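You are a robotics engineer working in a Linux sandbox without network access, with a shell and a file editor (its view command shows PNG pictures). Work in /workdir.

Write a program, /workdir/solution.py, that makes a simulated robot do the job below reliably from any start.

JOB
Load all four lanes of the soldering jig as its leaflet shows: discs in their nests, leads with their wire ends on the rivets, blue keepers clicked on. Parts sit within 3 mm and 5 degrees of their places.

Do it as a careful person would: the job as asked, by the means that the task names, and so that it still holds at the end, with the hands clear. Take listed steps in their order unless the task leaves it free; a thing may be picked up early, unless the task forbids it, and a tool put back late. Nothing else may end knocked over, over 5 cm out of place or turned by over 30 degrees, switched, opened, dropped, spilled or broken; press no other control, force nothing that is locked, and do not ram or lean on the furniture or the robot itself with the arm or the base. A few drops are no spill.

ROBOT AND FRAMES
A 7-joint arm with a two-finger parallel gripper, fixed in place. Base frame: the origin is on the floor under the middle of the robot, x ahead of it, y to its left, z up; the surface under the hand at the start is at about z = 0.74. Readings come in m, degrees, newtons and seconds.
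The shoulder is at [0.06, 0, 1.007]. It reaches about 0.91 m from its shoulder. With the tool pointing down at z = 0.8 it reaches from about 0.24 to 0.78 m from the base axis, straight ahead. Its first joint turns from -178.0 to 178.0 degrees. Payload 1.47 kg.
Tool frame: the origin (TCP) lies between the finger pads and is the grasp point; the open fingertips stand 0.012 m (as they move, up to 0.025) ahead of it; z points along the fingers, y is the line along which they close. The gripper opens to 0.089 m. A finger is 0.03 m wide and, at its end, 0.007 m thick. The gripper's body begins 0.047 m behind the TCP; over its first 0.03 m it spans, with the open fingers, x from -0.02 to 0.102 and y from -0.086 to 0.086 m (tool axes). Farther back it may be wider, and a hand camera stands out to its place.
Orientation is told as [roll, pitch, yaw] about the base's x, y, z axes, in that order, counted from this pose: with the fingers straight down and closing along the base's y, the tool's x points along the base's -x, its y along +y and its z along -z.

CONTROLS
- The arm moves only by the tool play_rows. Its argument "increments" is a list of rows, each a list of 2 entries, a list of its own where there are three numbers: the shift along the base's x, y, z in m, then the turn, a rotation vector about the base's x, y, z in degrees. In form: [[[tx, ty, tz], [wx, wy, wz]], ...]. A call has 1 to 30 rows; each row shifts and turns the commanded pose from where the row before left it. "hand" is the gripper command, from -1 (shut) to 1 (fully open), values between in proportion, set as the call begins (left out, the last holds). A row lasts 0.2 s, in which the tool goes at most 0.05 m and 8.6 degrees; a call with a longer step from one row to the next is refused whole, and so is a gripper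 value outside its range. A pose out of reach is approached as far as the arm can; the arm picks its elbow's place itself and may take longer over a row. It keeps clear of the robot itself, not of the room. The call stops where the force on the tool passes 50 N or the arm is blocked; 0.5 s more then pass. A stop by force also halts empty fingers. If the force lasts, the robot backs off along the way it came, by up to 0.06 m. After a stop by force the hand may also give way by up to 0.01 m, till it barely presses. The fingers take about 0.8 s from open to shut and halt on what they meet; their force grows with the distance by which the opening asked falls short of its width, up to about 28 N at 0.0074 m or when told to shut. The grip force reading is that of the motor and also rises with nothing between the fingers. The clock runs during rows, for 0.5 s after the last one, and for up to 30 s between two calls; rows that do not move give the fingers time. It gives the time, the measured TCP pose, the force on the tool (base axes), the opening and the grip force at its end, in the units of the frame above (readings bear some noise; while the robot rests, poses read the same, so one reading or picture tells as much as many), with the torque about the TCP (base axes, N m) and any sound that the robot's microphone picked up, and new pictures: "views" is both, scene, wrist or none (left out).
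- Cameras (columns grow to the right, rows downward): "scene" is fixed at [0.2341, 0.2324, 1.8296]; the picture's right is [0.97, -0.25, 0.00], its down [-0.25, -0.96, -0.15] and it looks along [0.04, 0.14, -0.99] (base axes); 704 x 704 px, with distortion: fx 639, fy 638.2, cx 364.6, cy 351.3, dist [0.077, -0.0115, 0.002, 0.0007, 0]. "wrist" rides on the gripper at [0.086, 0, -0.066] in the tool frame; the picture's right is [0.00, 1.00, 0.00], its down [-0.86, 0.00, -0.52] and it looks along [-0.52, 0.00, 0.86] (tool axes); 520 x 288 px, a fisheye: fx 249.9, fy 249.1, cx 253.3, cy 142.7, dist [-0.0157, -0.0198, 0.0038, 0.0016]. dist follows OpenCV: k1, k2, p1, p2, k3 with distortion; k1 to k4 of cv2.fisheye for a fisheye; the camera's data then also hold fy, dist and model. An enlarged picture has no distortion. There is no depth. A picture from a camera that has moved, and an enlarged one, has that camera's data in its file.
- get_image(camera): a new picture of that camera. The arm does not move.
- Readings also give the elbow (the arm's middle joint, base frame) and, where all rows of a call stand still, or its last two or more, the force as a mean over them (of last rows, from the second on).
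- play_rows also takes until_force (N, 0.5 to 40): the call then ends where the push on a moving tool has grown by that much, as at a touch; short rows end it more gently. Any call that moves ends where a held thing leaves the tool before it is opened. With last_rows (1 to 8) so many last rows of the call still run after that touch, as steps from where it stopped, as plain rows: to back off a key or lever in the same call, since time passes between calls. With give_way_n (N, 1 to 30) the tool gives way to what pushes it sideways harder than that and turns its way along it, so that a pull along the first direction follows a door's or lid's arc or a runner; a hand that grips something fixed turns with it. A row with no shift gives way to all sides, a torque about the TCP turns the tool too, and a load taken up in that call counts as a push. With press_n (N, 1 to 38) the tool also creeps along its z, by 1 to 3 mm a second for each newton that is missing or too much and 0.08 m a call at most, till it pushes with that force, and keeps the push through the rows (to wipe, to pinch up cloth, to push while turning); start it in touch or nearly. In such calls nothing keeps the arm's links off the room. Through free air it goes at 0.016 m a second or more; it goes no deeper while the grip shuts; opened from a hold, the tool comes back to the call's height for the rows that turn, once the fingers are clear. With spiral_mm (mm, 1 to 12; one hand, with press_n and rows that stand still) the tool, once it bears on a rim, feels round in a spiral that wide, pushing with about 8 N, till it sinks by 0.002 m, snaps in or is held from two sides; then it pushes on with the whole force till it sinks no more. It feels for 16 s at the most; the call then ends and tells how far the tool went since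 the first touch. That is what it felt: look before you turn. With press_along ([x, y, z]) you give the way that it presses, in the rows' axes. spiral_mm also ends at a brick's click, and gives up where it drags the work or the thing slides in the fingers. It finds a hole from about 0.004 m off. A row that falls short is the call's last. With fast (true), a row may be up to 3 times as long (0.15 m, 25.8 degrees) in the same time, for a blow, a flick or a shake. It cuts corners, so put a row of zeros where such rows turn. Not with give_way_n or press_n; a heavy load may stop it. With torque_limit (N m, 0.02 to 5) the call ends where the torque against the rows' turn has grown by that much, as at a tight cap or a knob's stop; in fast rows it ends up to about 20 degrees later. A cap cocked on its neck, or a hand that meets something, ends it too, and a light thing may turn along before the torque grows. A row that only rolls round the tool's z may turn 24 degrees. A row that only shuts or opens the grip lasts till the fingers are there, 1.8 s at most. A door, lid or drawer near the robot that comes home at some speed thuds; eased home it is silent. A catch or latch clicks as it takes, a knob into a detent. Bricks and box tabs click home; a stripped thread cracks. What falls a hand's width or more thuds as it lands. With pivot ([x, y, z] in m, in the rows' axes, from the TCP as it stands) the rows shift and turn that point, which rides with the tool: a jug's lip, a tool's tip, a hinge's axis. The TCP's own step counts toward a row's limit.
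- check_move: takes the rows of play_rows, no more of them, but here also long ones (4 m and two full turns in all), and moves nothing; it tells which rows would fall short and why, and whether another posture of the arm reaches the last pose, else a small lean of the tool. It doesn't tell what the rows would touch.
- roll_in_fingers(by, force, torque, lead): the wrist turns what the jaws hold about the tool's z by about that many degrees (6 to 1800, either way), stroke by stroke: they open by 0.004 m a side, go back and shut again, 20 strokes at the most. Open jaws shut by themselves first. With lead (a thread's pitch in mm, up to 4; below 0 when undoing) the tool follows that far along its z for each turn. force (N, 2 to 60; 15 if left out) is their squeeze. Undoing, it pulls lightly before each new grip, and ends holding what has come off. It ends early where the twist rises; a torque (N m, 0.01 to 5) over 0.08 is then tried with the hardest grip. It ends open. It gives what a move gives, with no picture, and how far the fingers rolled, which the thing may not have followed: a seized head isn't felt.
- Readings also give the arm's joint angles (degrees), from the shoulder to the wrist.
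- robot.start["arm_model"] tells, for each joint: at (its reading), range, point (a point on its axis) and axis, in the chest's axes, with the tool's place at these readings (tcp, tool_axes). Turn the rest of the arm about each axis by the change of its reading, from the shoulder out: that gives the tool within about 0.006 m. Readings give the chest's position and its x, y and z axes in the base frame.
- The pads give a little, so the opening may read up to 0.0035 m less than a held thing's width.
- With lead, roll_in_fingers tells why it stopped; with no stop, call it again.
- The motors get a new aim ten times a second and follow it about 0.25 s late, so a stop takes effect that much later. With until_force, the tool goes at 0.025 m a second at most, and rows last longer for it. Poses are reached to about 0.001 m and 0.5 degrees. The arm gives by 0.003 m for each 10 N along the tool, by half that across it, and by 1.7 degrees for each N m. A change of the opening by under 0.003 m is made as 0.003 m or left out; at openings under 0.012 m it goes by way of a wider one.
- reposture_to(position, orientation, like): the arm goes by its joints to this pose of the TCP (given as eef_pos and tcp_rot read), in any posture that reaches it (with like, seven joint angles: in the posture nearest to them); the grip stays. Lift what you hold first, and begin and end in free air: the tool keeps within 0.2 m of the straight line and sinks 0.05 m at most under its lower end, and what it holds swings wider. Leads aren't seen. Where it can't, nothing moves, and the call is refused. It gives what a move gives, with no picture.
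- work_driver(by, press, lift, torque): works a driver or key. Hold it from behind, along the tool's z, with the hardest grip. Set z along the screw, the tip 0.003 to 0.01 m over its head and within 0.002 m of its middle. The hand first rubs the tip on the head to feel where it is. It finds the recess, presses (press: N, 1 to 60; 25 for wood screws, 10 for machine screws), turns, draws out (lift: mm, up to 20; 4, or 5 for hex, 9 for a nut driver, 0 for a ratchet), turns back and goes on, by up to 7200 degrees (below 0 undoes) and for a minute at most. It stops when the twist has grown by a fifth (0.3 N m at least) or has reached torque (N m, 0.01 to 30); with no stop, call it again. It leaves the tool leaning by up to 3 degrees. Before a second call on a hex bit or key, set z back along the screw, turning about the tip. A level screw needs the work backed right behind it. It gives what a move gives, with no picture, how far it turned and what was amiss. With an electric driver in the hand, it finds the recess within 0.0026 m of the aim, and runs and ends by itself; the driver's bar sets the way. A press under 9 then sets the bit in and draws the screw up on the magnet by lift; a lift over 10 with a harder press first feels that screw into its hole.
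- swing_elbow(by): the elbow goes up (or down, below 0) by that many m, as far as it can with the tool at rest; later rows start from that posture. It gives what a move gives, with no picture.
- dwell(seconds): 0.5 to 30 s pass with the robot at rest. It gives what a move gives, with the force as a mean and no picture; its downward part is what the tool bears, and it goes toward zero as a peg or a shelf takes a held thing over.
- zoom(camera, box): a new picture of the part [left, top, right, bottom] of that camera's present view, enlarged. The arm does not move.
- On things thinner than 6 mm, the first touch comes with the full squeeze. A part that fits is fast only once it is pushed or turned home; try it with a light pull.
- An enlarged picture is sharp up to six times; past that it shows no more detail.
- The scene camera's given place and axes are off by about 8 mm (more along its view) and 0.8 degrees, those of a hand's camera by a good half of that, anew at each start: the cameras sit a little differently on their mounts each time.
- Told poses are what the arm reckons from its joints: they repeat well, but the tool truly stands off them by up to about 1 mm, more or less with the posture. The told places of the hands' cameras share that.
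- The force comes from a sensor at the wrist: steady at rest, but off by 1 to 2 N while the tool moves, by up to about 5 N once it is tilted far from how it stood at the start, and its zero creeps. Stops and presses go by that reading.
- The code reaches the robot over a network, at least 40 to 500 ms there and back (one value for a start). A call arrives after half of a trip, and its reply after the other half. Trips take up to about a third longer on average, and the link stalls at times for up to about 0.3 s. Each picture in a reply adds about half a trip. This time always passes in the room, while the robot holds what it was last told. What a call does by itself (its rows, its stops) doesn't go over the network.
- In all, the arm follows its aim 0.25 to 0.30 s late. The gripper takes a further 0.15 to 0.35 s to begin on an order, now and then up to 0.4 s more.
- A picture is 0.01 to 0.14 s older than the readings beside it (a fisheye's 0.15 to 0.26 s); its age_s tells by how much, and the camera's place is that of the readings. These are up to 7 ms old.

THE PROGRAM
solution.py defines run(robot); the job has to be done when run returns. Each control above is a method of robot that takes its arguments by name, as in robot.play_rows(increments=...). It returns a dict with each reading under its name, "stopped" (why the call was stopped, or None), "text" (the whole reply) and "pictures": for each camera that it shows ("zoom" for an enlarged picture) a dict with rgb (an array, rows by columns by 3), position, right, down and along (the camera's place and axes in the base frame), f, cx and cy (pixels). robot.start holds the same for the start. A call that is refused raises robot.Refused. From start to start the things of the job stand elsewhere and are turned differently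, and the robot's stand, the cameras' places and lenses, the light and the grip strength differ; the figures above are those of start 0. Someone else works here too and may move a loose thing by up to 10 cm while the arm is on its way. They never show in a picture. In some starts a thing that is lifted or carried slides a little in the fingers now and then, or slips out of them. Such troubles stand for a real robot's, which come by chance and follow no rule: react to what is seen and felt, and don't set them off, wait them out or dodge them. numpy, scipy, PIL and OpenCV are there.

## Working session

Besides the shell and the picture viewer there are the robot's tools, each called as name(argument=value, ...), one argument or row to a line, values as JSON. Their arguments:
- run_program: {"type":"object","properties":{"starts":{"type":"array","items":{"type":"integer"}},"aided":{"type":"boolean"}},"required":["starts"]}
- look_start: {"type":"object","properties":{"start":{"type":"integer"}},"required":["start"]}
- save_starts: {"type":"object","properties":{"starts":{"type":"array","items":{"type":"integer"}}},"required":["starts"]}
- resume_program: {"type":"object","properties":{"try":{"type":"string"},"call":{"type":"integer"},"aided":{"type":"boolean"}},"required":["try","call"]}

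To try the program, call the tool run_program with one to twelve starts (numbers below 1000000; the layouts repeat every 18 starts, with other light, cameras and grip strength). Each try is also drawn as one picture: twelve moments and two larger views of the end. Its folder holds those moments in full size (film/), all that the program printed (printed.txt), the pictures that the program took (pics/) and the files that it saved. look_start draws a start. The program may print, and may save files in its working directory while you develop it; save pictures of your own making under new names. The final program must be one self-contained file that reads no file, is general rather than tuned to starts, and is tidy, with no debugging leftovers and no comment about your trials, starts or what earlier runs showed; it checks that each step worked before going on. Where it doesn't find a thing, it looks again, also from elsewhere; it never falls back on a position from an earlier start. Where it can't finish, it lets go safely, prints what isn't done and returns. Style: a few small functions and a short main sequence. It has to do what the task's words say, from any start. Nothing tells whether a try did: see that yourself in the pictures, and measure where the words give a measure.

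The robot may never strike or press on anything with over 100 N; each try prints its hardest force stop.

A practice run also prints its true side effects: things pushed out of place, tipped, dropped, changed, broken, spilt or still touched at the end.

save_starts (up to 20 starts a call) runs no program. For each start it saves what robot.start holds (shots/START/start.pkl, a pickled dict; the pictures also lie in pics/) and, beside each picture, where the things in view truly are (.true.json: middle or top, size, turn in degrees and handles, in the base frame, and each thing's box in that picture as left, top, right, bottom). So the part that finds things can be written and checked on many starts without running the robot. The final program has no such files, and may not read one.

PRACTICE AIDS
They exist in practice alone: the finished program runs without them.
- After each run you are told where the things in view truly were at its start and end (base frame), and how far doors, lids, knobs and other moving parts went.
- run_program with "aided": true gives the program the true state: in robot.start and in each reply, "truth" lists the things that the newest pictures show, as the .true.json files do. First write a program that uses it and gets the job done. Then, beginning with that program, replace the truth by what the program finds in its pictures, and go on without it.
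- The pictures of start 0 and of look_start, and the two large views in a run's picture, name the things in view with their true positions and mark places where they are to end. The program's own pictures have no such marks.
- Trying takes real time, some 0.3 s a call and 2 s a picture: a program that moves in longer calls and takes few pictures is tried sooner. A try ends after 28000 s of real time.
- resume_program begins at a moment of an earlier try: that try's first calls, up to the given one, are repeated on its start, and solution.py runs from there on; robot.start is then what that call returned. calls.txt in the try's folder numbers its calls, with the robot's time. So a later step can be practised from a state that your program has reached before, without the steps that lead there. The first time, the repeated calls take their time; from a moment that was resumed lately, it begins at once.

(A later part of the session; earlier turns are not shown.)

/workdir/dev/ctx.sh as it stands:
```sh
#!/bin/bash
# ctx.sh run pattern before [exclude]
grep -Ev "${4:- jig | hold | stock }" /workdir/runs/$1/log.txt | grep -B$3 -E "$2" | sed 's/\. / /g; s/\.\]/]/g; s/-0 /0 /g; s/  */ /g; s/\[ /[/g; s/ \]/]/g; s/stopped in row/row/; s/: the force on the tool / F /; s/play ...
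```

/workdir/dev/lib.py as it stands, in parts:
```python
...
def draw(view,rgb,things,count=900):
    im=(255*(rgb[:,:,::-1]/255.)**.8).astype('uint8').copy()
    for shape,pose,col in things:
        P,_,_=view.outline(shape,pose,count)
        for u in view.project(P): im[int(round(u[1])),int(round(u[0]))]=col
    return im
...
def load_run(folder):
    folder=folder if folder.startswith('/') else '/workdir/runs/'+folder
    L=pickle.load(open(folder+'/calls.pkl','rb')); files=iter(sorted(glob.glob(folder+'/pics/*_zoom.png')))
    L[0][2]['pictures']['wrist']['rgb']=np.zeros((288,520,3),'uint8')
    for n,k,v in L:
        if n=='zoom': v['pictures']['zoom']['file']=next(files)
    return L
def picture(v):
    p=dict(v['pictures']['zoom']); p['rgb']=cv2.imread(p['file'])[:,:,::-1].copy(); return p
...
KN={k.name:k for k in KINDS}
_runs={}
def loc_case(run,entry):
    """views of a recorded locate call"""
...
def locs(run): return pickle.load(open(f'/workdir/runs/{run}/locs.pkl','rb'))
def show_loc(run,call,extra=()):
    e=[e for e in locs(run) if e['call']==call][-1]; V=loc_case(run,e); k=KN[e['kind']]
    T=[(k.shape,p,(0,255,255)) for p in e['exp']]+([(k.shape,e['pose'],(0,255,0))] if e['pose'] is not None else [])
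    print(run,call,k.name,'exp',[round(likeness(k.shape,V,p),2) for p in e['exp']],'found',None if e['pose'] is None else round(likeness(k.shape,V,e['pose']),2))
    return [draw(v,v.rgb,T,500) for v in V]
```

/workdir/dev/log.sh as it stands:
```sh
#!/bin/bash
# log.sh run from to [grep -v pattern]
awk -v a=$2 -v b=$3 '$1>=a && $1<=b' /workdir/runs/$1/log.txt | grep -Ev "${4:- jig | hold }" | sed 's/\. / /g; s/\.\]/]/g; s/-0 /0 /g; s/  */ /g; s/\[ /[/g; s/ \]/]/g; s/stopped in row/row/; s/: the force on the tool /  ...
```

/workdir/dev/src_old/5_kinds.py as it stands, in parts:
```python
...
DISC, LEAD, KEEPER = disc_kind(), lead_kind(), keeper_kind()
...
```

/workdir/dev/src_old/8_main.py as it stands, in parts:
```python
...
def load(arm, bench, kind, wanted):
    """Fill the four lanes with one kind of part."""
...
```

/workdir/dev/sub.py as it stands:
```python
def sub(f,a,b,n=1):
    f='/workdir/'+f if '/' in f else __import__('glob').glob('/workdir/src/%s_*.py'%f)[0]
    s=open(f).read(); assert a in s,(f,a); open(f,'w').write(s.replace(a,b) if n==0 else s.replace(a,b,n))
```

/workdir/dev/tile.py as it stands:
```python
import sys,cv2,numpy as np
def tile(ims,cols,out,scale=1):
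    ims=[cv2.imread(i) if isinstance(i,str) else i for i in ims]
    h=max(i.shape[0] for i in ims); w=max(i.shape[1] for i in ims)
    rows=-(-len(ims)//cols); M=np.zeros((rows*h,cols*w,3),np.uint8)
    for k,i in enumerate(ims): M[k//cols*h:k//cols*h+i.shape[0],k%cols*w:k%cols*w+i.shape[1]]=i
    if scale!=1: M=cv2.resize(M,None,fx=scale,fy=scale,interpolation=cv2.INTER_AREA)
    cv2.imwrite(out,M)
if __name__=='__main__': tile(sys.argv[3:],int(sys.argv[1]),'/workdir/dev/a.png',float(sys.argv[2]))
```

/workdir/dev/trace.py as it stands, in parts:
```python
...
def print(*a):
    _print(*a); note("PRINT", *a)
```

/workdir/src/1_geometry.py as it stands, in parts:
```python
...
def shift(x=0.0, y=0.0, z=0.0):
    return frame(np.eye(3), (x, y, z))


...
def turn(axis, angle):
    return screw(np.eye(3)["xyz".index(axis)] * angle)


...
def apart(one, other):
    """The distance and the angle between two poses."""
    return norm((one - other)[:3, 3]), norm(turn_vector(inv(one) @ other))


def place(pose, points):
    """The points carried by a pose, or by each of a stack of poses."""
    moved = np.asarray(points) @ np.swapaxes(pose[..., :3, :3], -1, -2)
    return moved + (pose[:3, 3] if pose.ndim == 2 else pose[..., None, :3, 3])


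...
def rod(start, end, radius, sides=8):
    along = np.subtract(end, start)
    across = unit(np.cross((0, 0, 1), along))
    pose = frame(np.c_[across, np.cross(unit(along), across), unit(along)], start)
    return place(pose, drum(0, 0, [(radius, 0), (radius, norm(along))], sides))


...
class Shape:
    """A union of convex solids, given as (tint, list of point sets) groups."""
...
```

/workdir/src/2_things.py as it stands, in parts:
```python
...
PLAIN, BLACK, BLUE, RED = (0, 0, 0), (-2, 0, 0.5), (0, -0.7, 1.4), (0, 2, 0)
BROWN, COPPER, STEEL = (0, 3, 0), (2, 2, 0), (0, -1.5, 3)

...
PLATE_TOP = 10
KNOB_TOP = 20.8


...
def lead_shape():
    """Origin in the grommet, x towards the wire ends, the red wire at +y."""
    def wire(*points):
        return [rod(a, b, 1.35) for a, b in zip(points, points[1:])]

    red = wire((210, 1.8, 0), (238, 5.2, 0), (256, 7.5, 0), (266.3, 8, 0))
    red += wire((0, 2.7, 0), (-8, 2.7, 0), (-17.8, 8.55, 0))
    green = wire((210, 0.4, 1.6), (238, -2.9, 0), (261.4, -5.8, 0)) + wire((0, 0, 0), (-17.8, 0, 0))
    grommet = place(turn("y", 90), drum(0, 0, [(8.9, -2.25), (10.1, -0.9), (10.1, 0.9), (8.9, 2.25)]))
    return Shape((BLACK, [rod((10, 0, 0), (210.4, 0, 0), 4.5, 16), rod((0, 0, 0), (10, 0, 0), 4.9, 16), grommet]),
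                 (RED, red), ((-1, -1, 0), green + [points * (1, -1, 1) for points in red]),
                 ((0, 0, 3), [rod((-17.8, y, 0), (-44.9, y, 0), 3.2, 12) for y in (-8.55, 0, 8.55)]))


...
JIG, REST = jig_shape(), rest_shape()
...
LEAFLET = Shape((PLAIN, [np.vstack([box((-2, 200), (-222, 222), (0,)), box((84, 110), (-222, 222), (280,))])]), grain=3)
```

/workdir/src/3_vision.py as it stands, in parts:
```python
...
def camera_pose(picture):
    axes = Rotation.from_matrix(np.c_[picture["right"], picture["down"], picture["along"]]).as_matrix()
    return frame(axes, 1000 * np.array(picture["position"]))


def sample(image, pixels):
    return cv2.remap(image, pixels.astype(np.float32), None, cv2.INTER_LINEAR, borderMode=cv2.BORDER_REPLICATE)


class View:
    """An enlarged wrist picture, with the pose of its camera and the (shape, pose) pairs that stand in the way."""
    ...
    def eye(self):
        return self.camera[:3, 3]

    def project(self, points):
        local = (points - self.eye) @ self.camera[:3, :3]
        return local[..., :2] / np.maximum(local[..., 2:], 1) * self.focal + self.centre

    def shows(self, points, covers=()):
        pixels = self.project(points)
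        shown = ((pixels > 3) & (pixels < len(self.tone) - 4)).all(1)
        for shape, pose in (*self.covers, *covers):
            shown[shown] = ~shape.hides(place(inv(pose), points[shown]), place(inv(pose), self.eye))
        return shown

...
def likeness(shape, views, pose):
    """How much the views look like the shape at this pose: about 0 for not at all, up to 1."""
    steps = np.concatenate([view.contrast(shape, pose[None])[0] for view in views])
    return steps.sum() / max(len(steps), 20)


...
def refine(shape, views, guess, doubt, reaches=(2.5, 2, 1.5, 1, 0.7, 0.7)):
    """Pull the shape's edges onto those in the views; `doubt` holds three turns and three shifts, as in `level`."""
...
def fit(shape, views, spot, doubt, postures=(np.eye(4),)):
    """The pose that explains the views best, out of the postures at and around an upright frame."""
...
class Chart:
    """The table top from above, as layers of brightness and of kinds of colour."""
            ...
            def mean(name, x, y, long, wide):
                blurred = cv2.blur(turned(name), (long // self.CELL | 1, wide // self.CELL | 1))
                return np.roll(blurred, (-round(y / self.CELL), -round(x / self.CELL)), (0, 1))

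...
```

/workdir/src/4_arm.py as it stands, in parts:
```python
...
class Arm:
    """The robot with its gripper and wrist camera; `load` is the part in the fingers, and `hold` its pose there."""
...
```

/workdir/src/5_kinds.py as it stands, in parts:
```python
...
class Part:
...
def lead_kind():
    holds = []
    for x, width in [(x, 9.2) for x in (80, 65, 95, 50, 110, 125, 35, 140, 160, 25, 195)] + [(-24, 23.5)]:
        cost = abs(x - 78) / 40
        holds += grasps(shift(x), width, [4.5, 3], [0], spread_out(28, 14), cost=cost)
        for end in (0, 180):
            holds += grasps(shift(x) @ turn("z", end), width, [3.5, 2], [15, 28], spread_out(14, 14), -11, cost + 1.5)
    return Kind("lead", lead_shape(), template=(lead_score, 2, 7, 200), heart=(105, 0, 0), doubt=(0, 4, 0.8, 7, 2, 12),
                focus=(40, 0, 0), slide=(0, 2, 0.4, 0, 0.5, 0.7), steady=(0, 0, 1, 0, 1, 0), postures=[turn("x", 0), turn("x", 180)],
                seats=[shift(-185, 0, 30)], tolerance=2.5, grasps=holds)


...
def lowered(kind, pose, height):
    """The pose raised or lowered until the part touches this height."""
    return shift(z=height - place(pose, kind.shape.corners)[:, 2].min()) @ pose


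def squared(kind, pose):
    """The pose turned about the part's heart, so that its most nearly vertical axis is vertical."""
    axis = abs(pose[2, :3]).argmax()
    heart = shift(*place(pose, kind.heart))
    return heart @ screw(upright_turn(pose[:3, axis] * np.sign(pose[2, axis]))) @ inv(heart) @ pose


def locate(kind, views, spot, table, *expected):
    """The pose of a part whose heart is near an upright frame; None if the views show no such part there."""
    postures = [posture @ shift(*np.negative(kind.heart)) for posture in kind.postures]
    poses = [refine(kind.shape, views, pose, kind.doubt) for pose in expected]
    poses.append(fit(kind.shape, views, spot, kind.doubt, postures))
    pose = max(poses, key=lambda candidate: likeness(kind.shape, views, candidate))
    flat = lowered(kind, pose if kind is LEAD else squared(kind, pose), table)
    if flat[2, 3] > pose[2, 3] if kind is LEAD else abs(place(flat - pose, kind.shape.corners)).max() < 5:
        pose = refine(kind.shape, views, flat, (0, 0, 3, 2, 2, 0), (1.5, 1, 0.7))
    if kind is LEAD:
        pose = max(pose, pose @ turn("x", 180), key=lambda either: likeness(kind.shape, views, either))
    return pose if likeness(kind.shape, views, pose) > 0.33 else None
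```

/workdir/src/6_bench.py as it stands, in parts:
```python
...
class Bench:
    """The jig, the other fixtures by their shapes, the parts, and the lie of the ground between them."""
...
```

```bash
cd /workdir && dev/ctx.sh 016_start11 "PRINT.Set" 6 " jig | hold |stock" | cut -c1-130| awk '!/call.*uf3/ || n++<3'; echo; dev/ctx.sh 016_start5 "PRINT.Set" 5 " jig | hold |stock"
```

```text
 64.6 picked w 28.1 [-0.1 0 0.1] [0 -0.1 0]
 70.2 steady [0.5 -0.9 -1] [0 0 -0.4] 0.67 slid [0.3 -0.9 -1.3] [-0.3 0.1 -0.2] 0.67
 73.7 call 40  {uf3} row 5 F [0.3773, 0.5687, 0.808] [-0.1, -1.9, 1.3]
 76.9 call 42  {uf3} row 5 F [0.3768, 0.5675, 0.8076] [0.1, -0.5, 0.0]
 85.3 examine #50 disc [2.4 1.6 2.8] [3.7 -15.2 1.8] like 0.70
 85.3 seat [-0.5 2.1 3.3] [3.7 -15.1 1.8]
 85.3 !! the disc does not sit in its place.
 150.3 SURVEY #76 llllkkkkddd
 169.2 examine #82 disc [-0.1 1.3 0] [0 0 1.1] like 0.72
 169.2 MOVE disc c1.3 o14 lane 78 pick [664 1 1 148] put [660 0 -1 -15] from [144 -196 0] to [85 78]
 178.7 picked w 28.1 [-0.2 0 0.1] [0 0 0.2]
 185.5 steady [-0.8 -0.4 -0.7] [0 0 -1.4] 0.34 slid [-0.9 -0.4 -0.7] [0.4 -3 -1.7] 0.60
 185.5 !! the disc has slid too far in the fingers.
--
 309.7 call 143  {uf3} row 5 F [0.377, 0.5656, 0.807] [0.6, 0.0, 1.5]
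 325.9 !! the disc did not go into its place.
--
 380.5 picked w 28.1 [-0.6 0 0.3] [0.1 0 0]
 384.1 steady [-0.3 -1.2 -1] [0 0 0.9] 0.67 slid [-0.4 -1.2 -1.1] [0.4 0 0.9] 0.67
 396.9 examine #194 disc [0 -1.1 -0.1] [-0.2 -1 1.5] like 0.59
 396.9 seat [0.6 0 0.3] [-0.2 -0.9 1.4]
 407.4 examine #201 disc none
 407.4 !! the disc is not where it was.

 228.9 SURVEY #155 DDDDllllkkkk
 248.1 examine #161 lead [-9.5 0.1 -7.4] [0 0 0.3] like 0.45
 248.1 MOVE lead c7.2 o4 lane None pick [458 -20 -7 -111] put [589 -18 -9 -107] from [-17 -90 10] to [150 -135]
 263.6 picked w 23.6 [-0.2 0 0.3] [0.2 0.2 0]
 266.7 steady [0 0.2 0] [0 0 0.1] 0.10 slid [2.8 0.6 2.9] [0 7.4 -1] 0.22
 266.7 !! the lead has turned in the fingers.
--
 439.3 examine #278 lead [-1.7 -1 -0.2] [0 0.1 0] like 0.42
 439.3 seat [-1.3 -0.6 -0.3] [0 0.2 0]
 450.9 examine #284 lead [-0.2 -0.6 0.7] [-0.1 0.2 0] like 0.66
 450.9 MOVE lead c5.0 o14 lane None pick [796 -14 -23 -61] put [475 -5 31 164] from [-113 352 24] to [103 -165]
 464.4 picked w 9.6 [-0.3 0 0.3] [0 0.1 0]
 464.4 !! there is no free way for the arm.
 467.4 call 292  {uf3} row 6 F [0.4399, 0.7012, 0.7817] [0.0, 0.1, 0.3]
 480.4 SURVEY #304 DDDDLLLlkkkk
 504.0 examine #310 lead [-0.6 -0.4 0.6] [-0.2 -0.1 0] like 0.70
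 504.0 MOVE lead c5.0 o14 lane None pick [797 -12 -24 -55] put [475 -5 31 164] from [-113 345 24] to [103 -165]
 521.0 picked w 9.6 [0.3 0 -0.3] [-0.2 -0.1 -0.1]
 521.0 !! there is no free way for the arm.
--
 535.9 SURVEY #330 DDDDLLLlkkkk
 556.7 examine #336 lead [2.2 0.3 -0.8] [-0.1 -0.7 -0.3] like 0.60
 556.7 MOVE lead c5.0 o14 lane None pick [784 0 -18 -52] put [402 8 -19 -20] from [-109 336 23] to [-105 -179]
 573.1 picked w 9.6 [0.4 0 0.1] [0.1 -0.1 0.1]
 581.2 steady [0 0.1 0] [0 0 0.1] 0.17 slid [0.1 -3.8 3.3] [0 4 2] 0.30
 581.2 !! the lead has slid too far in the fingers.
--
 973.0 MOVE keeper c0.0 o14 lane -78 pick [511 0 0 0] put [491 0 0 -34] from [80 -196 0] to [0 -77]
 983.1 picked w 16.1 [-0.2 0 0.2] [-0.1 0 0]
 986.2 steady [0.8 -0.5 -0.7] [0 0 -0.1] 0.74 slid [0.3 -0.4 -0.3] [1.1 2.5 0.8] 0.69
 989.2 call 610  {uf3} row 4 F [0.4662, 0.2761, 0.8214] [0.0, 0.6, -0.1]
 997.2 call 611  {'press_n': 12, 'spiral_mm': 4} row 5: it sank and bears agai [0.4605, 0.273, 0.8213] [0.1, 0.6, 0.1]
 997.2 !! the keeper did not go into its place.
```

```bash
cd /workdir && cat >> dev/lib.py <<'E'
def raw(run,call):
    if run not in _runs: _runs[run]=load_run(run)
    L=_runs[run]
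    while L[call][0]!='zoom': call-=1
    return cv2.imread(L[call][2]['pictures']['zoom']['file'])
E
grep -n "hold #" runs/016_start11/log.txt | head -4| cut -c1-100; grep -n "hold #" runs/016_start5/log.txt | tail -3 | cut -c1-100; dev/log.sh 016_start11 85 330 " jig | hold |call" ; python3 - <<'E'
exec(open('/workdir/dev/lib.py').read())
r='016_start11'
tile([raw(r,38),*show_loc(r,50),raw(r,89),*show_loc(r,201)],3,'/workdir/dev/a.png',.65)
E
```

```text
9:  70.2  hold #38 [ 0.5 -0.9 -1. ] [ 0.  -0.  -0.4] w 28.1
33: 185.5  hold #90 [-0.9 -0.4 -0.7] [ 0.4 -3.  -1.7] w 28.1
52: 296.2  hold #135 [ 0.1 -0.6 -0.8] [-0.  -0.  -0.8] w 28.1
73: 384.1  hold #183 [-0.3 -1.2 -1. ] [-0.   0.   0.9] w 28.1
225: 956.6  hold #587 [-2.1 -0.5 -3. ] [-0.   0.  -0.1] w 16.1
232: 986.2  hold #608 [ 0.8 -0.5 -0.7] [-0.  -0.  -0.1] w 16.1
247:1037.9  hold #638 [-0.8  0.4 -0.7] [ 0.   0.  -0.3] w 16.1
 85.3 examine #50 disc [2.4 1.6 2.8] [3.7 -15.2 1.8] like 0.70
 85.3 seat [-0.5 2.1 3.3] [3.7 -15.1 1.8]
 85.3 PRINT Setback: the disc does not sit in its place.
 96.4 stock []
 96.4 stock ['l0.71', 'l0.67', 'l0.69', 'l0.58', 'k0.50', 'k0.50', 'k0.45', 'k0.51', 'd0.60', 'd0.56', 'd0.61']
 115.0 stock ['l0.73', 'l0.69', 'l0.71', 'l0.58', 'k0.51', 'k0.52', 'k0.45', 'k0.49', 'd0.62', 'd0.40', 'd0.57']
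 115.0 stock ['l0.73', 'l0.69', 'l0.71', 'l0.58', 'k0.51', 'k0.52', 'k0.45', 'k0.49', 'd0.62', 'd0.40', 'd0.57']
 124.9 stock ['l0.72', 'l0.68', 'l0.70', 'l0.60', 'k0.46', 'k0.50', 'k0.45', 'k0.47', 'd0.62', 'd0.42', 'd0.59']
 124.9 stock ['l0.72', 'l0.68', 'l0.70', 'l0.60', 'k0.46', 'k0.50', 'k0.45', 'k0.47', 'd0.62', 'd0.42', 'd0.59']
 135.8 stock ['l0.75', 'l0.68', 'l0.71', 'l0.60', 'k0.49', 'k0.50', 'k0.48', 'k0.52', 'd0.57', 'd0.56', 'd0.60']
 135.8 stock ['l0.75', 'l0.68', 'l0.71', 'l0.60', 'k0.49', 'k0.50', 'k0.48', 'k0.52', 'd0.57', 'd0.56', 'd0.60']
 150.3 stock ['l0.72', 'l0.62', 'l0.67', 'l0.54', 'k0.50', 'k0.49', 'k0.47', 'k0.55', 'd0.57', 'd0.59', 'd0.56']
 150.3 stock ['l0.72', 'l0.62', 'l0.67', 'l0.54', 'k0.50', 'k0.49', 'k0.47', 'k0.55', 'd0.57', 'd0.59', 'd0.56']
 150.3 SURVEY #76 llllkkkkddd
 169.2 examine #82 disc [-0.1 1.3 0] [0 0 1.1] like 0.72
 169.2 MOVE disc c1.3 o14 lane 78 pick [664 1 1 148] put [660 0 -1 -15] from [144 -196 0] to [85 78]
 178.7 picked w 28.1 [-0.2 0 0.1] [0 0 0.2]
 185.5 steady [-0.8 -0.4 -0.7] [0 0 -1.4] 0.34 slid [-0.9 -0.4 -0.7] [0.4 -3 -1.7] 0.60
 185.5 PRINT Setback: the disc has slid too far in the fingers.
 203.7 stock []
 203.7 stock ['l0.69', 'l0.66', 'l0.70', 'l0.56', 'k0.50', 'k0.50', 'k0.44', 'k0.51', 'd0.57', 'd0.60', 'd0.42']
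 222.9 stock ['l0.71', 'l0.68', 'l0.70', 'l0.58', 'k0.52', 'k0.51', 'k0.45', 'k0.48', 'd0.41', 'd0.57', 'd0.46']
 222.9 stock ['l0.71', 'l0.68', 'l0.70', 'l0.58', 'k0.52', 'k0.51', 'k0.45', 'k0.48', 'd0.41', 'd0.57', 'd0.46']
 234.9 stock ['l0.69', 'l0.68', 'l0.69', 'l0.58', 'k0.50', 'k0.45', 'k0.45', 'k0.46', 'd0.43', 'd0.59', 'd0.60']
 234.9 stock ['l0.69', 'l0.68', 'l0.69', 'l0.58', 'k0.50', 'k0.45', 'k0.45', 'k0.46', 'd0.43', 'd0.59', 'd0.60']
 247.0 stock ['l0.75', 'l0.68', 'l0.71', 'l0.59', 'k0.51', 'k0.50', 'k0.48', 'k0.52', 'd0.56', 'd0.60', 'd0.58']
 247.0 stock ['l0.75', 'l0.68', 'l0.71', 'l0.59', 'k0.51', 'k0.50', 'k0.48', 'k0.52', 'd0.56', 'd0.60', 'd0.58']
 260.4 stock ['l0.73', 'l0.62', 'l0.68', 'l0.55', 'k0.50', 'k0.50', 'k0.47', 'k0.55', 'd0.59', 'd0.56', 'd0.43']
 260.4 stock ['l0.73', 'l0.62', 'l0.68', 'l0.55', 'k0.50', 'k0.50', 'k0.47', 'k0.55', 'd0.59', 'd0.56', 'd0.43']
 260.4 SURVEY #119 llllkkkkddd
 278.4 examine #126 disc [-0.1 -1.6 0] [0 0 -0.3] like 0.67
 278.4 MOVE disc c0.0 o14 lane 78 pick [469 -27 -1 -89] put [651 -7 -26 -15] from [-79 -222 0] to [85 78]
 291.0 picked w 28.1 [0.1 0 0] [0 0 0.2]
 296.2 steady [0.1 -0.6 -0.8] [0 0 -0.8] 0.61 slid [-0.1 -0.7 -1.3] [-0.5 0.1 -0.6] 0.60
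 325.9 PRINT Setback: the disc did not go into its place.
016_start11 50 disc exp [np.float32(0.1)] found 0.7
016_start11 201 disc exp [np.float32(-0.01)] found None
```

View /workdir/dev/a.png

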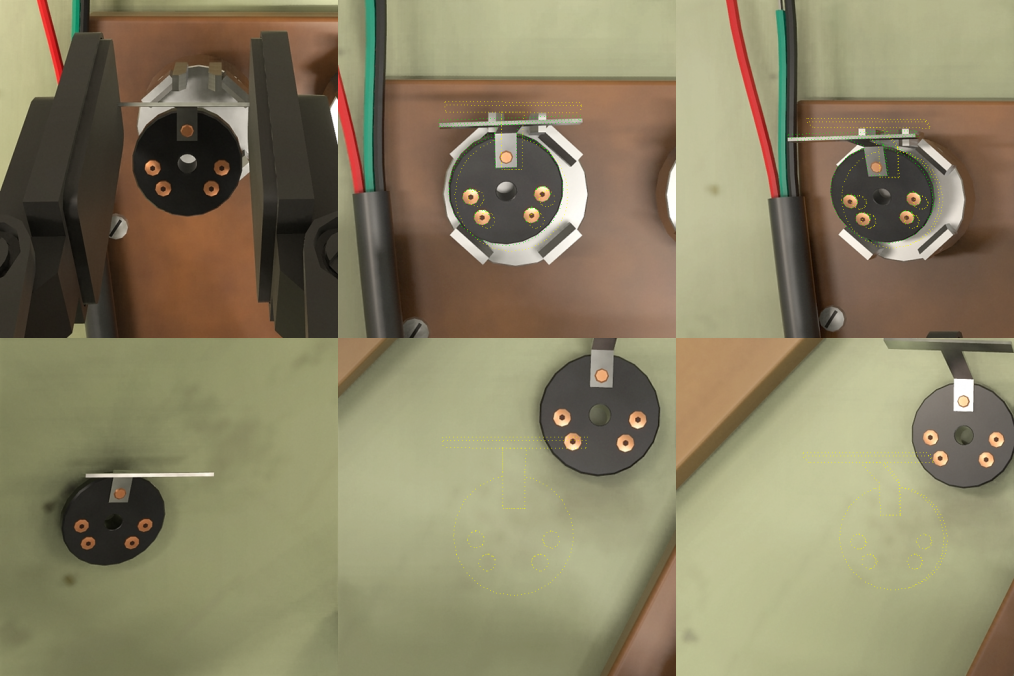

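```bash
cd /workdir && grep MOVE runs/016_start11/log.txt | head -1; cat >> dev/lib.py <<'E'
def bench_at(run,call):
    d=pickle.load(open(f'/workdir/runs/{run}/bench_%03d.pkl'%call,'rb'))
    class R: start=d['start']
    a=Arm(R); a.mount=d['mount']; b=Bench(d['jig'],a.chain.foot); b.ground=d['ground']
    if d['leaflet'] is not None: b.fixtures[LEAFLET]=d['leaflet']
    if d['rest'] is not None: b.fixtures[REST]=d['rest']
    b.parts=[Part(KN[k],p) for k,p in d['parts']]
    return a,b
def survey_views(run,call,mount,jig,n=4):
    """the n station views up to this call, newest pair first"""
    if run not in _runs: _runs[run]=load_run(run)
    L=_runs[run]
    class R: start=L[0][2]
    a=Arm(R); idx=[i for i in range(call+1) if L[i][0]=='zoom'][-n:]; out=[]
    for pair in (idx[k:k+2] for k in range(0,n,2)):
        V=[]
        for i in pair:
            p=picture(L[i][2]); v=View(p,camera_pose(p)@inv(a.told_mount),mount,89); v.rgb=p['rgb']; V.append(v)
        seen=refine(JIG,V,jig,(0.15,0.15,0.3,2,2,1))
        for v in V: v.camera=jig@inv(seen)@v.camera
        out=V+out
    return out
E
python3 - <<'E'
exec(open('/workdir/dev/lib.py').read())
ims=[]
for r,bc,c in (('016_start11',77,[e['call'] for e in locs('016_start11') if e['call']>52][0]),('014_start17',157,145)):
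    a,b=bench_at(r,bc); 
    if r[:3]=='014':
        L=load_run(r); z=[i for i in range(137,157) if L[i][0]=='zoom']; c=z[3]; print(z)
    V=survey_views(r,c,a.mount,b.jig); ch=Chart(V,b.jig@shift(z=10),[(LEAFLET,b.fixtures[LEAFLET])])
    rgb=sample(V[0].rgb,V[0].project(ch.points))[150:380,200:380,::-1]
    ims+=[cv2.resize(x,None,fx=2,fy=2) for x in (rgb,cv2.cvtColor(np.uint8(np.clip(ch.layers['light'][150:380,200:380]*90+190,0,255)),8),np.uint8(255*np.dstack([ch.layers[n][150:380,200:380] for n in('grey','table','brown')])))]
tile(ims,3,'/workdir/dev/a.png',1)
E
```

```text
  54.1 MOVE disc c0.0 o14 lane 78 pick [686 -27   2 -95] put [651  -7 -26 -15] from [ 137 -252    0] to [85 78]
[140, 141, 143, 144, 146, 147, 149, 150, 152, 153, 155, 156]
```

View /workdir/dev/a.png

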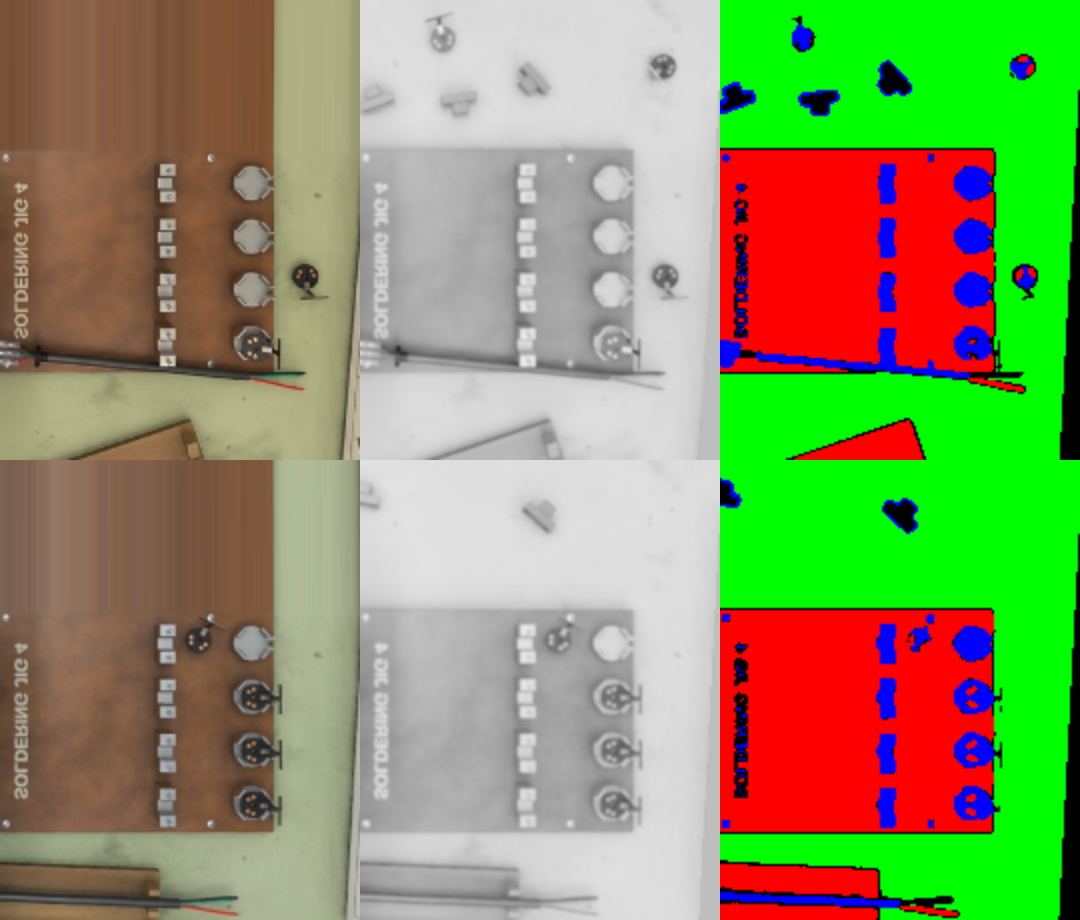

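```bash
cd /workdir && dev/log.sh 016_start11 50 86 "zzz"; dev/log.sh 016_start5 972 998 "zzz"; echo; for r in runs/016_*; do awk '/MOVE/{k=$3; l=$7} /  jig /{if(p~/hold/ && l!="None") print k, $0} {p=$0}' $r/log.txt; done | tr -d '[]' | awk '{k=$1; n[k]++; for(i=4;i<=6;i++){s[k,i]+=$i; q[k,i]+=$i*$i; if($i*$i>m[k,i])m[k,i]=$i*$i}} END{for(k in n){printf "%s n=%d",k,n[k]; for(i=4;i<=6;i++) printf "  mean %.2f sd %.2f max %.1f", s[k,i]/n[k], sqrt(q[k,i]/n[k]-(s[k,i]/n[k])^2), sqrt(m[k,i]); print ""}}'; for r in runs/016_*; do echo $r $(awk '/MOVE/{k=$3} / seat /{if(k=="disc") print}' $r/log.txt | tr -d '[]' | awk '{printf "(%s %s) ",$3,$4}'); done
```

```text
 54.1 examine #30 disc [0.8 -1.3 0] [0 0 -0] like 0.71
 54.1 jig [0 0 0] [0 0 0]
 54.1 MOVE disc c0.0 o14 lane 78 pick [686 -27 2 -95] put [651 -7 -26 -15] from [137 -252 0] to [85 78]
 64.6 picked w 28.1 [-0.1 0 0.1] [0 -0.1 0]
 70.2 steady [0.5 -0.9 -1] [0 0 -0.4] 0.67 slid [0.3 -0.9 -1.3] [-0.3 0.1 -0.2] 0.67
 70.2 hold #38 [0.5 -0.9 -1] [0 0 -0.4] w 28.1
 70.2 jig [0.5 0.1 0.3] [0 -0.1 0]
 73.7 call 40  {uf3} row 5 F [0.3773, 0.5687, 0.808] [-0.1, -1.9, 1.3]
 76.9 call 42  {uf3} row 5 F [0.3768, 0.5675, 0.8076] [0.1, -0.5, 0.0]
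 85.3 examine #50 disc [2.4 1.6 2.8] [3.7 -15.2 1.8] like 0.70
 85.3 jig [0 -1 -0.1] [0 -0.1 0]
 85.3 seat [-0.5 2.1 3.3] [3.7 -15.1 1.8]
 85.3 PRINT Setback: the disc does not sit in its place.
 973.0 examine #600 keeper [3 1 -0] [0 0 0.3] like 0.65
 973.0 jig [0 0 0] [0 0 0]
 973.0 MOVE keeper c0.0 o14 lane -78 pick [511 0 0 0] put [491 0 0 -34] from [80 -196 0] to [0 -77]
 983.1 picked w 16.1 [-0.2 0 0.2] [-0.1 0 0]
 986.2 steady [0.8 -0.5 -0.7] [0 0 -0.1] 0.74 slid [0.3 -0.4 -0.3] [1.1 2.5 0.8] 0.69
 986.2 hold #608 [0.8 -0.5 -0.7] [0 0 -0.1] w 16.1
 986.2 jig [0.2 -0.6 0.1] [0.1 0 0]
 989.2 call 610  {uf3} row 4 F [0.4662, 0.2761, 0.8214] [0.0, 0.6, -0.1]
 997.2 call 611  {'press_n': 12, 'spiral_mm': 4} row 5: it sank and bears agai [0.4605, 0.273, 0.8213] [0.1, 0.6, 0.1]
 997.2 PRINT Setback: the keeper did not go into its place.

lead n=35  mean -0.06 sd 0.24 max 0.7  mean -0.19 sd 0.20 max 0.7  mean -0.05 sd 0.15 max 0.3
disc n=33  mean -0.18 sd 0.27 max 0.6  mean -0.65 sd 0.31 max 1.3  mean 0.01 sd 0.35 max 1.0
keeper n=29  mean -0.00 sd 0.23 max 0.5  mean -0.54 sd 0.20 max 0.9  mean 0.11 sd 0.14 max 0.4
runs/016_start0 (-0.1 0.5) (-0.1 0.6) (0.5 0.3) (-0.1 0.2)
runs/016_start11 (-0.5 2.1) (0.6 0.) (0.4 0.5) (0.8 0.) (-0.2 0.6)
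runs/016_start14 (0.5 0.5) (0.6 0.) (0.3 -0.) (0.8 -0.1)
runs/016_start17 (0.6 0.) (0.6 0.1) (0.7 0.) (0.3 -0.4)
runs/016_start2 (0.4 0.3) (0.5 0.1) (0.2 0.5) (-0.2 0.7)
runs/016_start5 (0.4 -0.4) (0.8 -0.4) (0.4 -0.3) (0.7 -0.1)
runs/016_start7 (-0.4 0.1) (0.1 0.6) (-0.1 0.6) (-0.1 -0.2)
runs/016_start9 (-0.1 0.6) (-0.2 0.4) (-0.4 0.5) (-0.5 -0.4)
```

```bash
cd /workdir && grep -h "spiral" runs/016_*/log.txt | wc -l; python3 - <<'E'
exec(open('/workdir/dev/lib.py').read())
r='016_start5'
tile([*show_loc(r,161),raw(r,169),*show_loc(r,336),raw(r,345)],3,'/workdir/dev/a.png',.65)
E
dev/log.sh 016_start5 248 345 " jig |stock"
```

```text
22
016_start5 161 lead exp [np.float32(0.3)] found 0.45
016_start5 336 lead exp [np.float32(0.62)] found 0.6
 248.1 examine #161 lead [-9.5 0.1 -7.4] [0 0 0.3] like 0.45
 248.1 MOVE lead c7.2 o4 lane None pick [458 -20 -7 -111] put [589 -18 -9 -107] from [-17 -90 10] to [150 -135]
 263.6 picked w 23.6 [-0.2 0 0.3] [0.2 0.2 0]
 266.7 steady [0 0.2 0] [0 0 0.1] 0.10 slid [2.8 0.6 2.9] [0 7.4 -1] 0.22
 266.7 PRINT Setback: the lead has turned in the fingers.
 271.8 call 171  {uf3} row 8 F [0.6176, 0.1917, 0.7714] [-0.1, -0.1, 0.2]
 286.1 SURVEY #183 DDDDllllkkkk
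 306.8 examine #189 lead [0.7 -1.2 2.9] [0 1.3 0.4] like 0.53
 306.8 MOVE lead c0.1 o14 lane -78 pick [694 1 0 -73] put [414 0 0 -42] from [-128 257 27] to [-185 -77]
 316.4 picked w 9.2 [0.2 0 -0.1] [0 -0.1 0]
 321.5 steady [0 -0.1 0] [0 0 0.3] 0.28 slid [-4.3 0.3 -3] [0 0 0.2] 0.35
 321.5 hold #197 [0 -0.1 0] [0 0 0.3] w 9.2
 325.0 call 199  {uf3} row 5 F [0.3676, 0.277, 0.7914] [-0.2, 0.3, 1.2]
 333.3 examine #208 lead [-1.7 -1 -0.8] [0 0 0] like 0.43
 333.3 seat [-1.5 -0.6 -0.7] [0 0 0]
 342.2 examine #214 lead [-0.4 -0.9 0.7] [0 0.3 0.2] like 0.66
 342.2 MOVE lead c0.1 o14 lane 78 pick [635 -1 1 64] put [531 0 0 -55] from [147 -125 10] to [-185 78]
```

View /workdir/dev/a.png

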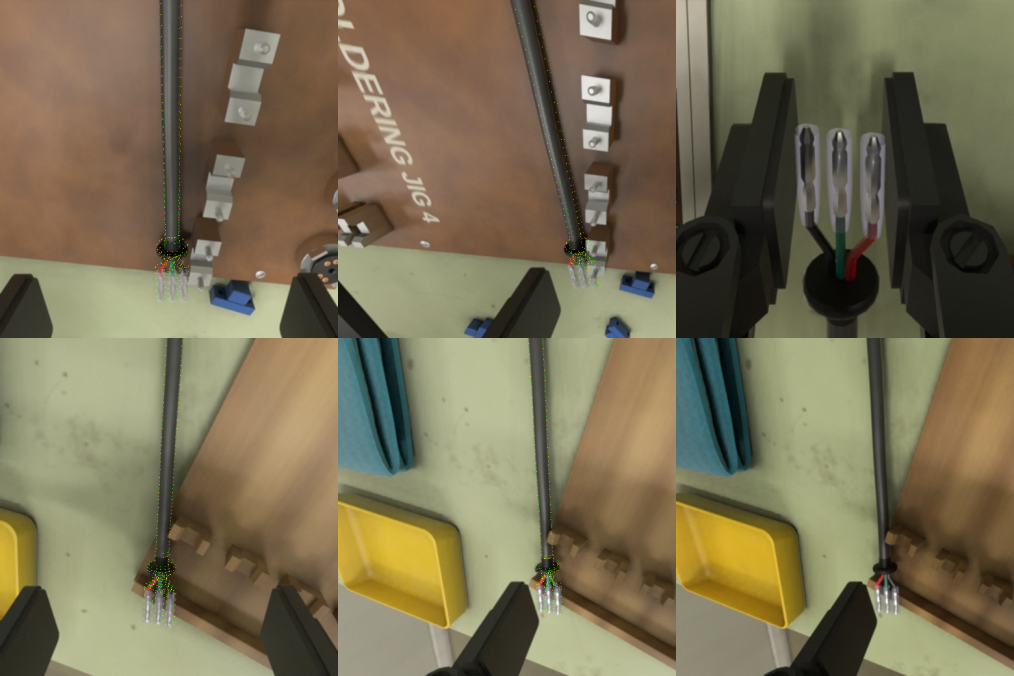

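```bash
cd /workdir && python3 - <<'E'
exec(open('/workdir/dev/lib.py').read())
r='016_start5'
e=[e for e in locs(r) if e['call']==161][0]; V=loc_case(r,e); P=e['exp'][0]
for v in V: print(place(inv(P),v.eye))
for n,p in (('prior',P),('found',e['pose']),('ref',refine(LEAD.shape,V,P,LEAD.doubt))):
    print(n,(inv(P)@p)[:3,3],[likeness(LEAD.shape,[v],p) for v in V], [(inv(P)@refine(LEAD.shape,[v],p,(0,0,1,0,2,0)))[:3,3] for v in V])
# statistics: eyes of all close lead views
for r in sorted(glob.glob('runs/016_*')):
    r=r[5:]; out=[]
    for e in locs(r):
        if e['exp'] and e['kind']=='lead' and e['pose'] is not None:
            ey=[place(inv(e['pose']),c[:3,3]) for _,c,_ in e['views']]
            out.append('%d'%abs(np.degrees(np.arctan2(ey[0][1],ey[0][2])-np.arctan2(ey[1][1],ey[1][2]))))
    print(r,*out)
E
```

```text
[117.19  -0.4  157.44]
[117.36 -64.95 156.47]
prior [0. 0. 0.] [np.float32(0.43234342), np.float32(0.11758325)] [array([0.  , 0.11, 0.  ]), array([0.  , 0.56, 0.  ])]
found [-9.53  0.12 -7.42] [np.float32(0.4492519), np.float32(0.44507462)] [array([-9.53,  0.27, -7.42]), array([-9.51, -1.28, -7.42])]
ref [1.65 0.13 1.46] [np.float32(0.41405144), np.float32(0.17074113)] [array([1.65, 0.11, 1.46]), array([1.64, 0.47, 1.46])]
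016_start0 22 22 22 22 22 22 22 22
016_start11 22 22 22 22 22 22 22 22
016_start14 22 22 22 22 22 22 22 22 22
016_start17 20 20 22 22 22 22 22 22
016_start2 22 22 22 22 22 22 22 22 22 22
016_start5 21 22 22 22 22 20 22 22 20 20 20 22 22
016_start7 22 23 22 22 22 22 22 22 22 22
016_start9 22 22 22 22 22 22 22 22 22
```

```bash
cd /workdir && python3 - <<'E'
exec(open('/workdir/dev/lib.py').read())
r='016_start5'
e=[e for e in locs(r) if e['call']==161][0]; V=loc_case(r,e); P=e['exp'][0]; a,b=bench_at(r,156)
print((inv(b.jig)@P)[:3], (inv(b.jig)@e['pose'])[:3,3])
for W in ([V[0]],[V[1]],V): print((inv(b.jig)@refine(JIG,W,b.jig,(0,0,0.2,3,3,0 if len(W)==1 else 5)))[:3,3])
ims=[draw(v,v.rgb,[(JIG,b.jig,(255,255,0)),(LEAD.shape,P,(0,255,255)),(LEAD.shape,e['pose'],(0,255,0))],1500) for v in V]
tile(ims,2,'/workdir/dev/a.png',1.15)
E
```

```text
[[ -0.14  -0.99  -0.   -19.19]
 [  0.99  -0.14   0.02 -80.8 ]
 [ -0.02   0.     1.    17.31]] [-17.97 -90.42  10.12]
[ 0.06 -0.36 -0.  ]
[ 0.18 -0.39  0.  ]
[ 0.14 -0.39 -0.36]
```

View /workdir/dev/a.png

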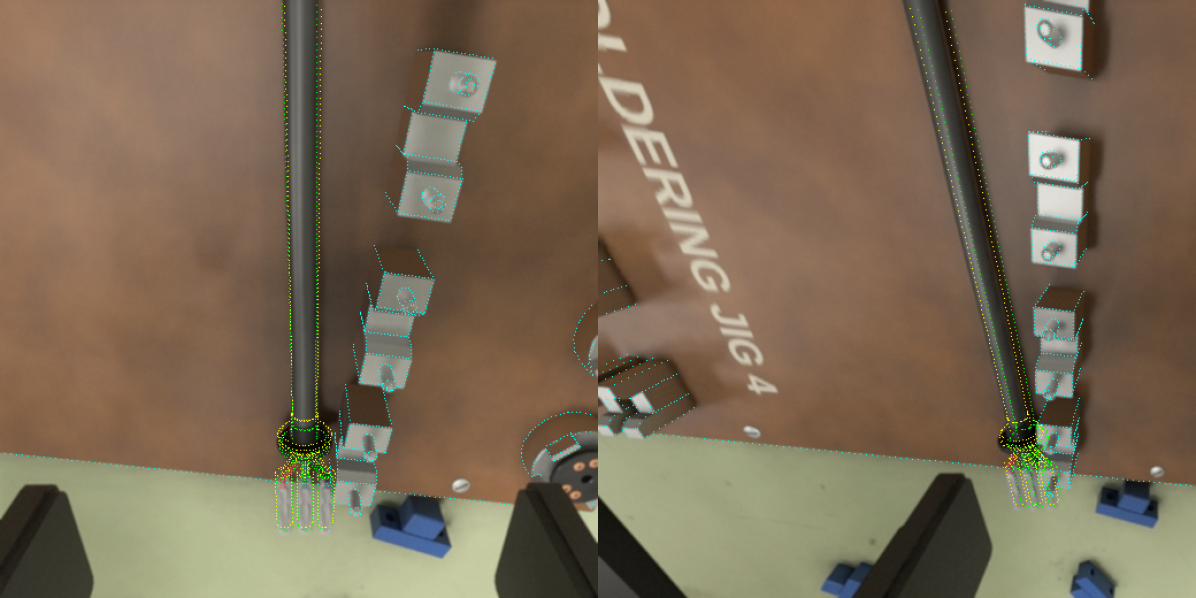

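```bash
cd /workdir && python3 - <<'E'
exec(open('/workdir/dev/sub.py').read())
sub('2','BROWN, COPPER, STEEL = (0, 3, 0), (2, 2, 0), (0, -1.5, 3)','BROWN, COPPER, STEEL, GREY = (0, 3, 0), (2, 2, 0), (0, -1.5, 3), (-0.7, -1.2, 1.4)')
sub('2','''Shape((BLACK, [rod((10, 0, 0), (210.4, 0, 0), 4.5, 16), rod((0, 0, 0), (10, 0, 0), 4.9, 16), grommet]),
                 (RED, red),''','''Shape((GREY, [rod((10, 0, 0), (210.4, 0, 0), 4.5, 16), rod((0, 0, 0), (10, 0, 0), 4.9, 16)]),
                 (BLACK, [grommet]), (RED, red),''')
s=open('src/5_kinds.py').read()
i=s.index('def locate(')
s=s[:i]+'''def redness(views, pose):
    """How red the views are along the red wire of a lead at this pose."""
    points = place(pose, np.vstack([np.linspace(a, b, 8) for wire in RED_WIRE for a, b in zip(wire, wire[1:])]))
    reds = [sample(view.colour, view.project(points)[None])[0, view.shows(points), 1] for view in views]
    return np.concatenate([[0], *reds]).mean()


def locate(kind, views, spot, table, *expected):
    """The pose of a part whose heart is near an upright frame; None if the views show no such part there."""
    postures = [posture @ shift(*np.negative(kind.heart)) for posture in kind.postures]
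    poses = [refine(kind.shape, views, pose, kind.doubt) for pose in expected]
    poses.append(fit(kind.shape, views, spot, kind.doubt, postures))
    pose = max(poses, key=lambda candidate: likeness(kind.shape, views, candidate))
    flat = lowered(kind, pose if kind is LEAD else squared(kind, pose), table)
    if flat[2, 3] > pose[2, 3] if kind is LEAD else abs(place(flat - pose, kind.shape.corners)).max() < 5:
        pose = refine(kind.shape, views, flat, (0, 0, 3, 2, 2, 0), (1.5, 1, 0.7))
    if kind is LEAD:
        pose = max(pose, pose @ turn("x", 180), key=lambda either: redness(views, either) + 0.02 * either[2, 2])
    return pose if likeness(kind.shape, views, pose) > 0.33 else None


'''
s=s.replace('postures=[turn("x", 0), turn("x", 180)]','postures=[np.eye(4)]')
open('src/5_kinds.py','w').write(s)
sub('2','''    red = wire((210, 1.8, 0), (238, 5.2, 0), (256, 7.5, 0), (266.3, 8, 0))
    red += wire((0, 2.7, 0), (-8, 2.7, 0), (-17.8, 8.55, 0))
''','''    red = wire(*RED_WIRE[0]) + wire(*RED_WIRE[1])
''')
sub('2','KNOB_TOP = 20.8','KNOB_TOP = 20.8\nRED_WIRE = ((210, 1.8, 0), (238, 5.2, 0), (256, 7.5, 0), (266.3, 8, 0)), ((0, 2.7, 0), (-8, 2.7, 0), (-17.8, 8.55, 0))')
E
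cat > dev/reloc.py <<'E'
exec(open('/workdir/dev/lib.py').read())
from multiprocessing import Pool
def one(r):
    out=[];st=[]
    for e in locs(r):
        if e['kind'] in sys.argv[2] and (e['exp'] or 'S' in sys.argv[2]):
            k=KN[e['kind']]; V=loc_case(r,e); p=locate(k,V,e['spot'],e['table'],*e['exp']); o=e['pose']
            mid=shift(*k.shape.middle)
            if p is None or o is None:
                if (p is None)!=(o is None): out.append(f"{r} {e['call']} {k.name} {'close' if e['exp'] else 'far'} old {o is not None} new {p is not None and round(float(likeness(k.shape,V,p)),2)}")
                continue
            d=apart(p@mid,o@mid); l=likeness(k.shape,V,p)
            st.append((k.name,bool(e['exp']),l,(redness(V,p)-redness(V,p@turn('x',180))) if k is LEAD else 0))
            if d[0]>(1.5 if e['exp'] else 4) or (d[1]>8 and not(k is KEEPER and d[1]>170)): out.append(f"{r} {e['call']} {k.name} {'close' if e['exp'] else 'far'} {(inv(o)@p)[:3,3]} {d[1]:.0f} like {l:.2f} was {likeness(k.shape,V,o):.2f}")
    return out,st
R=sorted(x[5:] for x in glob.glob('runs/'+sys.argv[1]+'*'))
with Pool(4) as P: res=P.map(one,R)
for o,_ in res:
    for l in o: print(l)
S=sum((s for _,s in res),[])
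for k in KN:
    for c in (True,False):
        v=np.array([s[2:] for s in S if s[:2]==(k,c)])
        if len(v): print(k,'close' if c else 'far',len(v),np.percentile(v[:,0],[0,5,50,100]),np.percentile(v[:,1],[0,5,50]))
E
nproc; time OMP_NUM_THREADS=1 python3 dev/reloc.py 016 leadS
```

```text
2
016_start2 288 lead close [-0.01  0.02 -0.08] 180 like 0.55 was 0.54
016_start2 349 lead close old False new 0.4
016_start5 161 lead close [ 8.64 -0.14 10.48] 1 like 0.44 was 0.33
016_start5 336 lead close [-2.94 -0.04  0.92] 1 like 0.47 was 0.45
lead close 75 [0.42 0.45 0.59 0.71] [0.31 0.36 0.44]
lead far 118 [0.36 0.4  0.52 0.59] [0.5  0.54 0.63]
real	0m47.925s
user	1m18.599s
sys	0m1.426s
```

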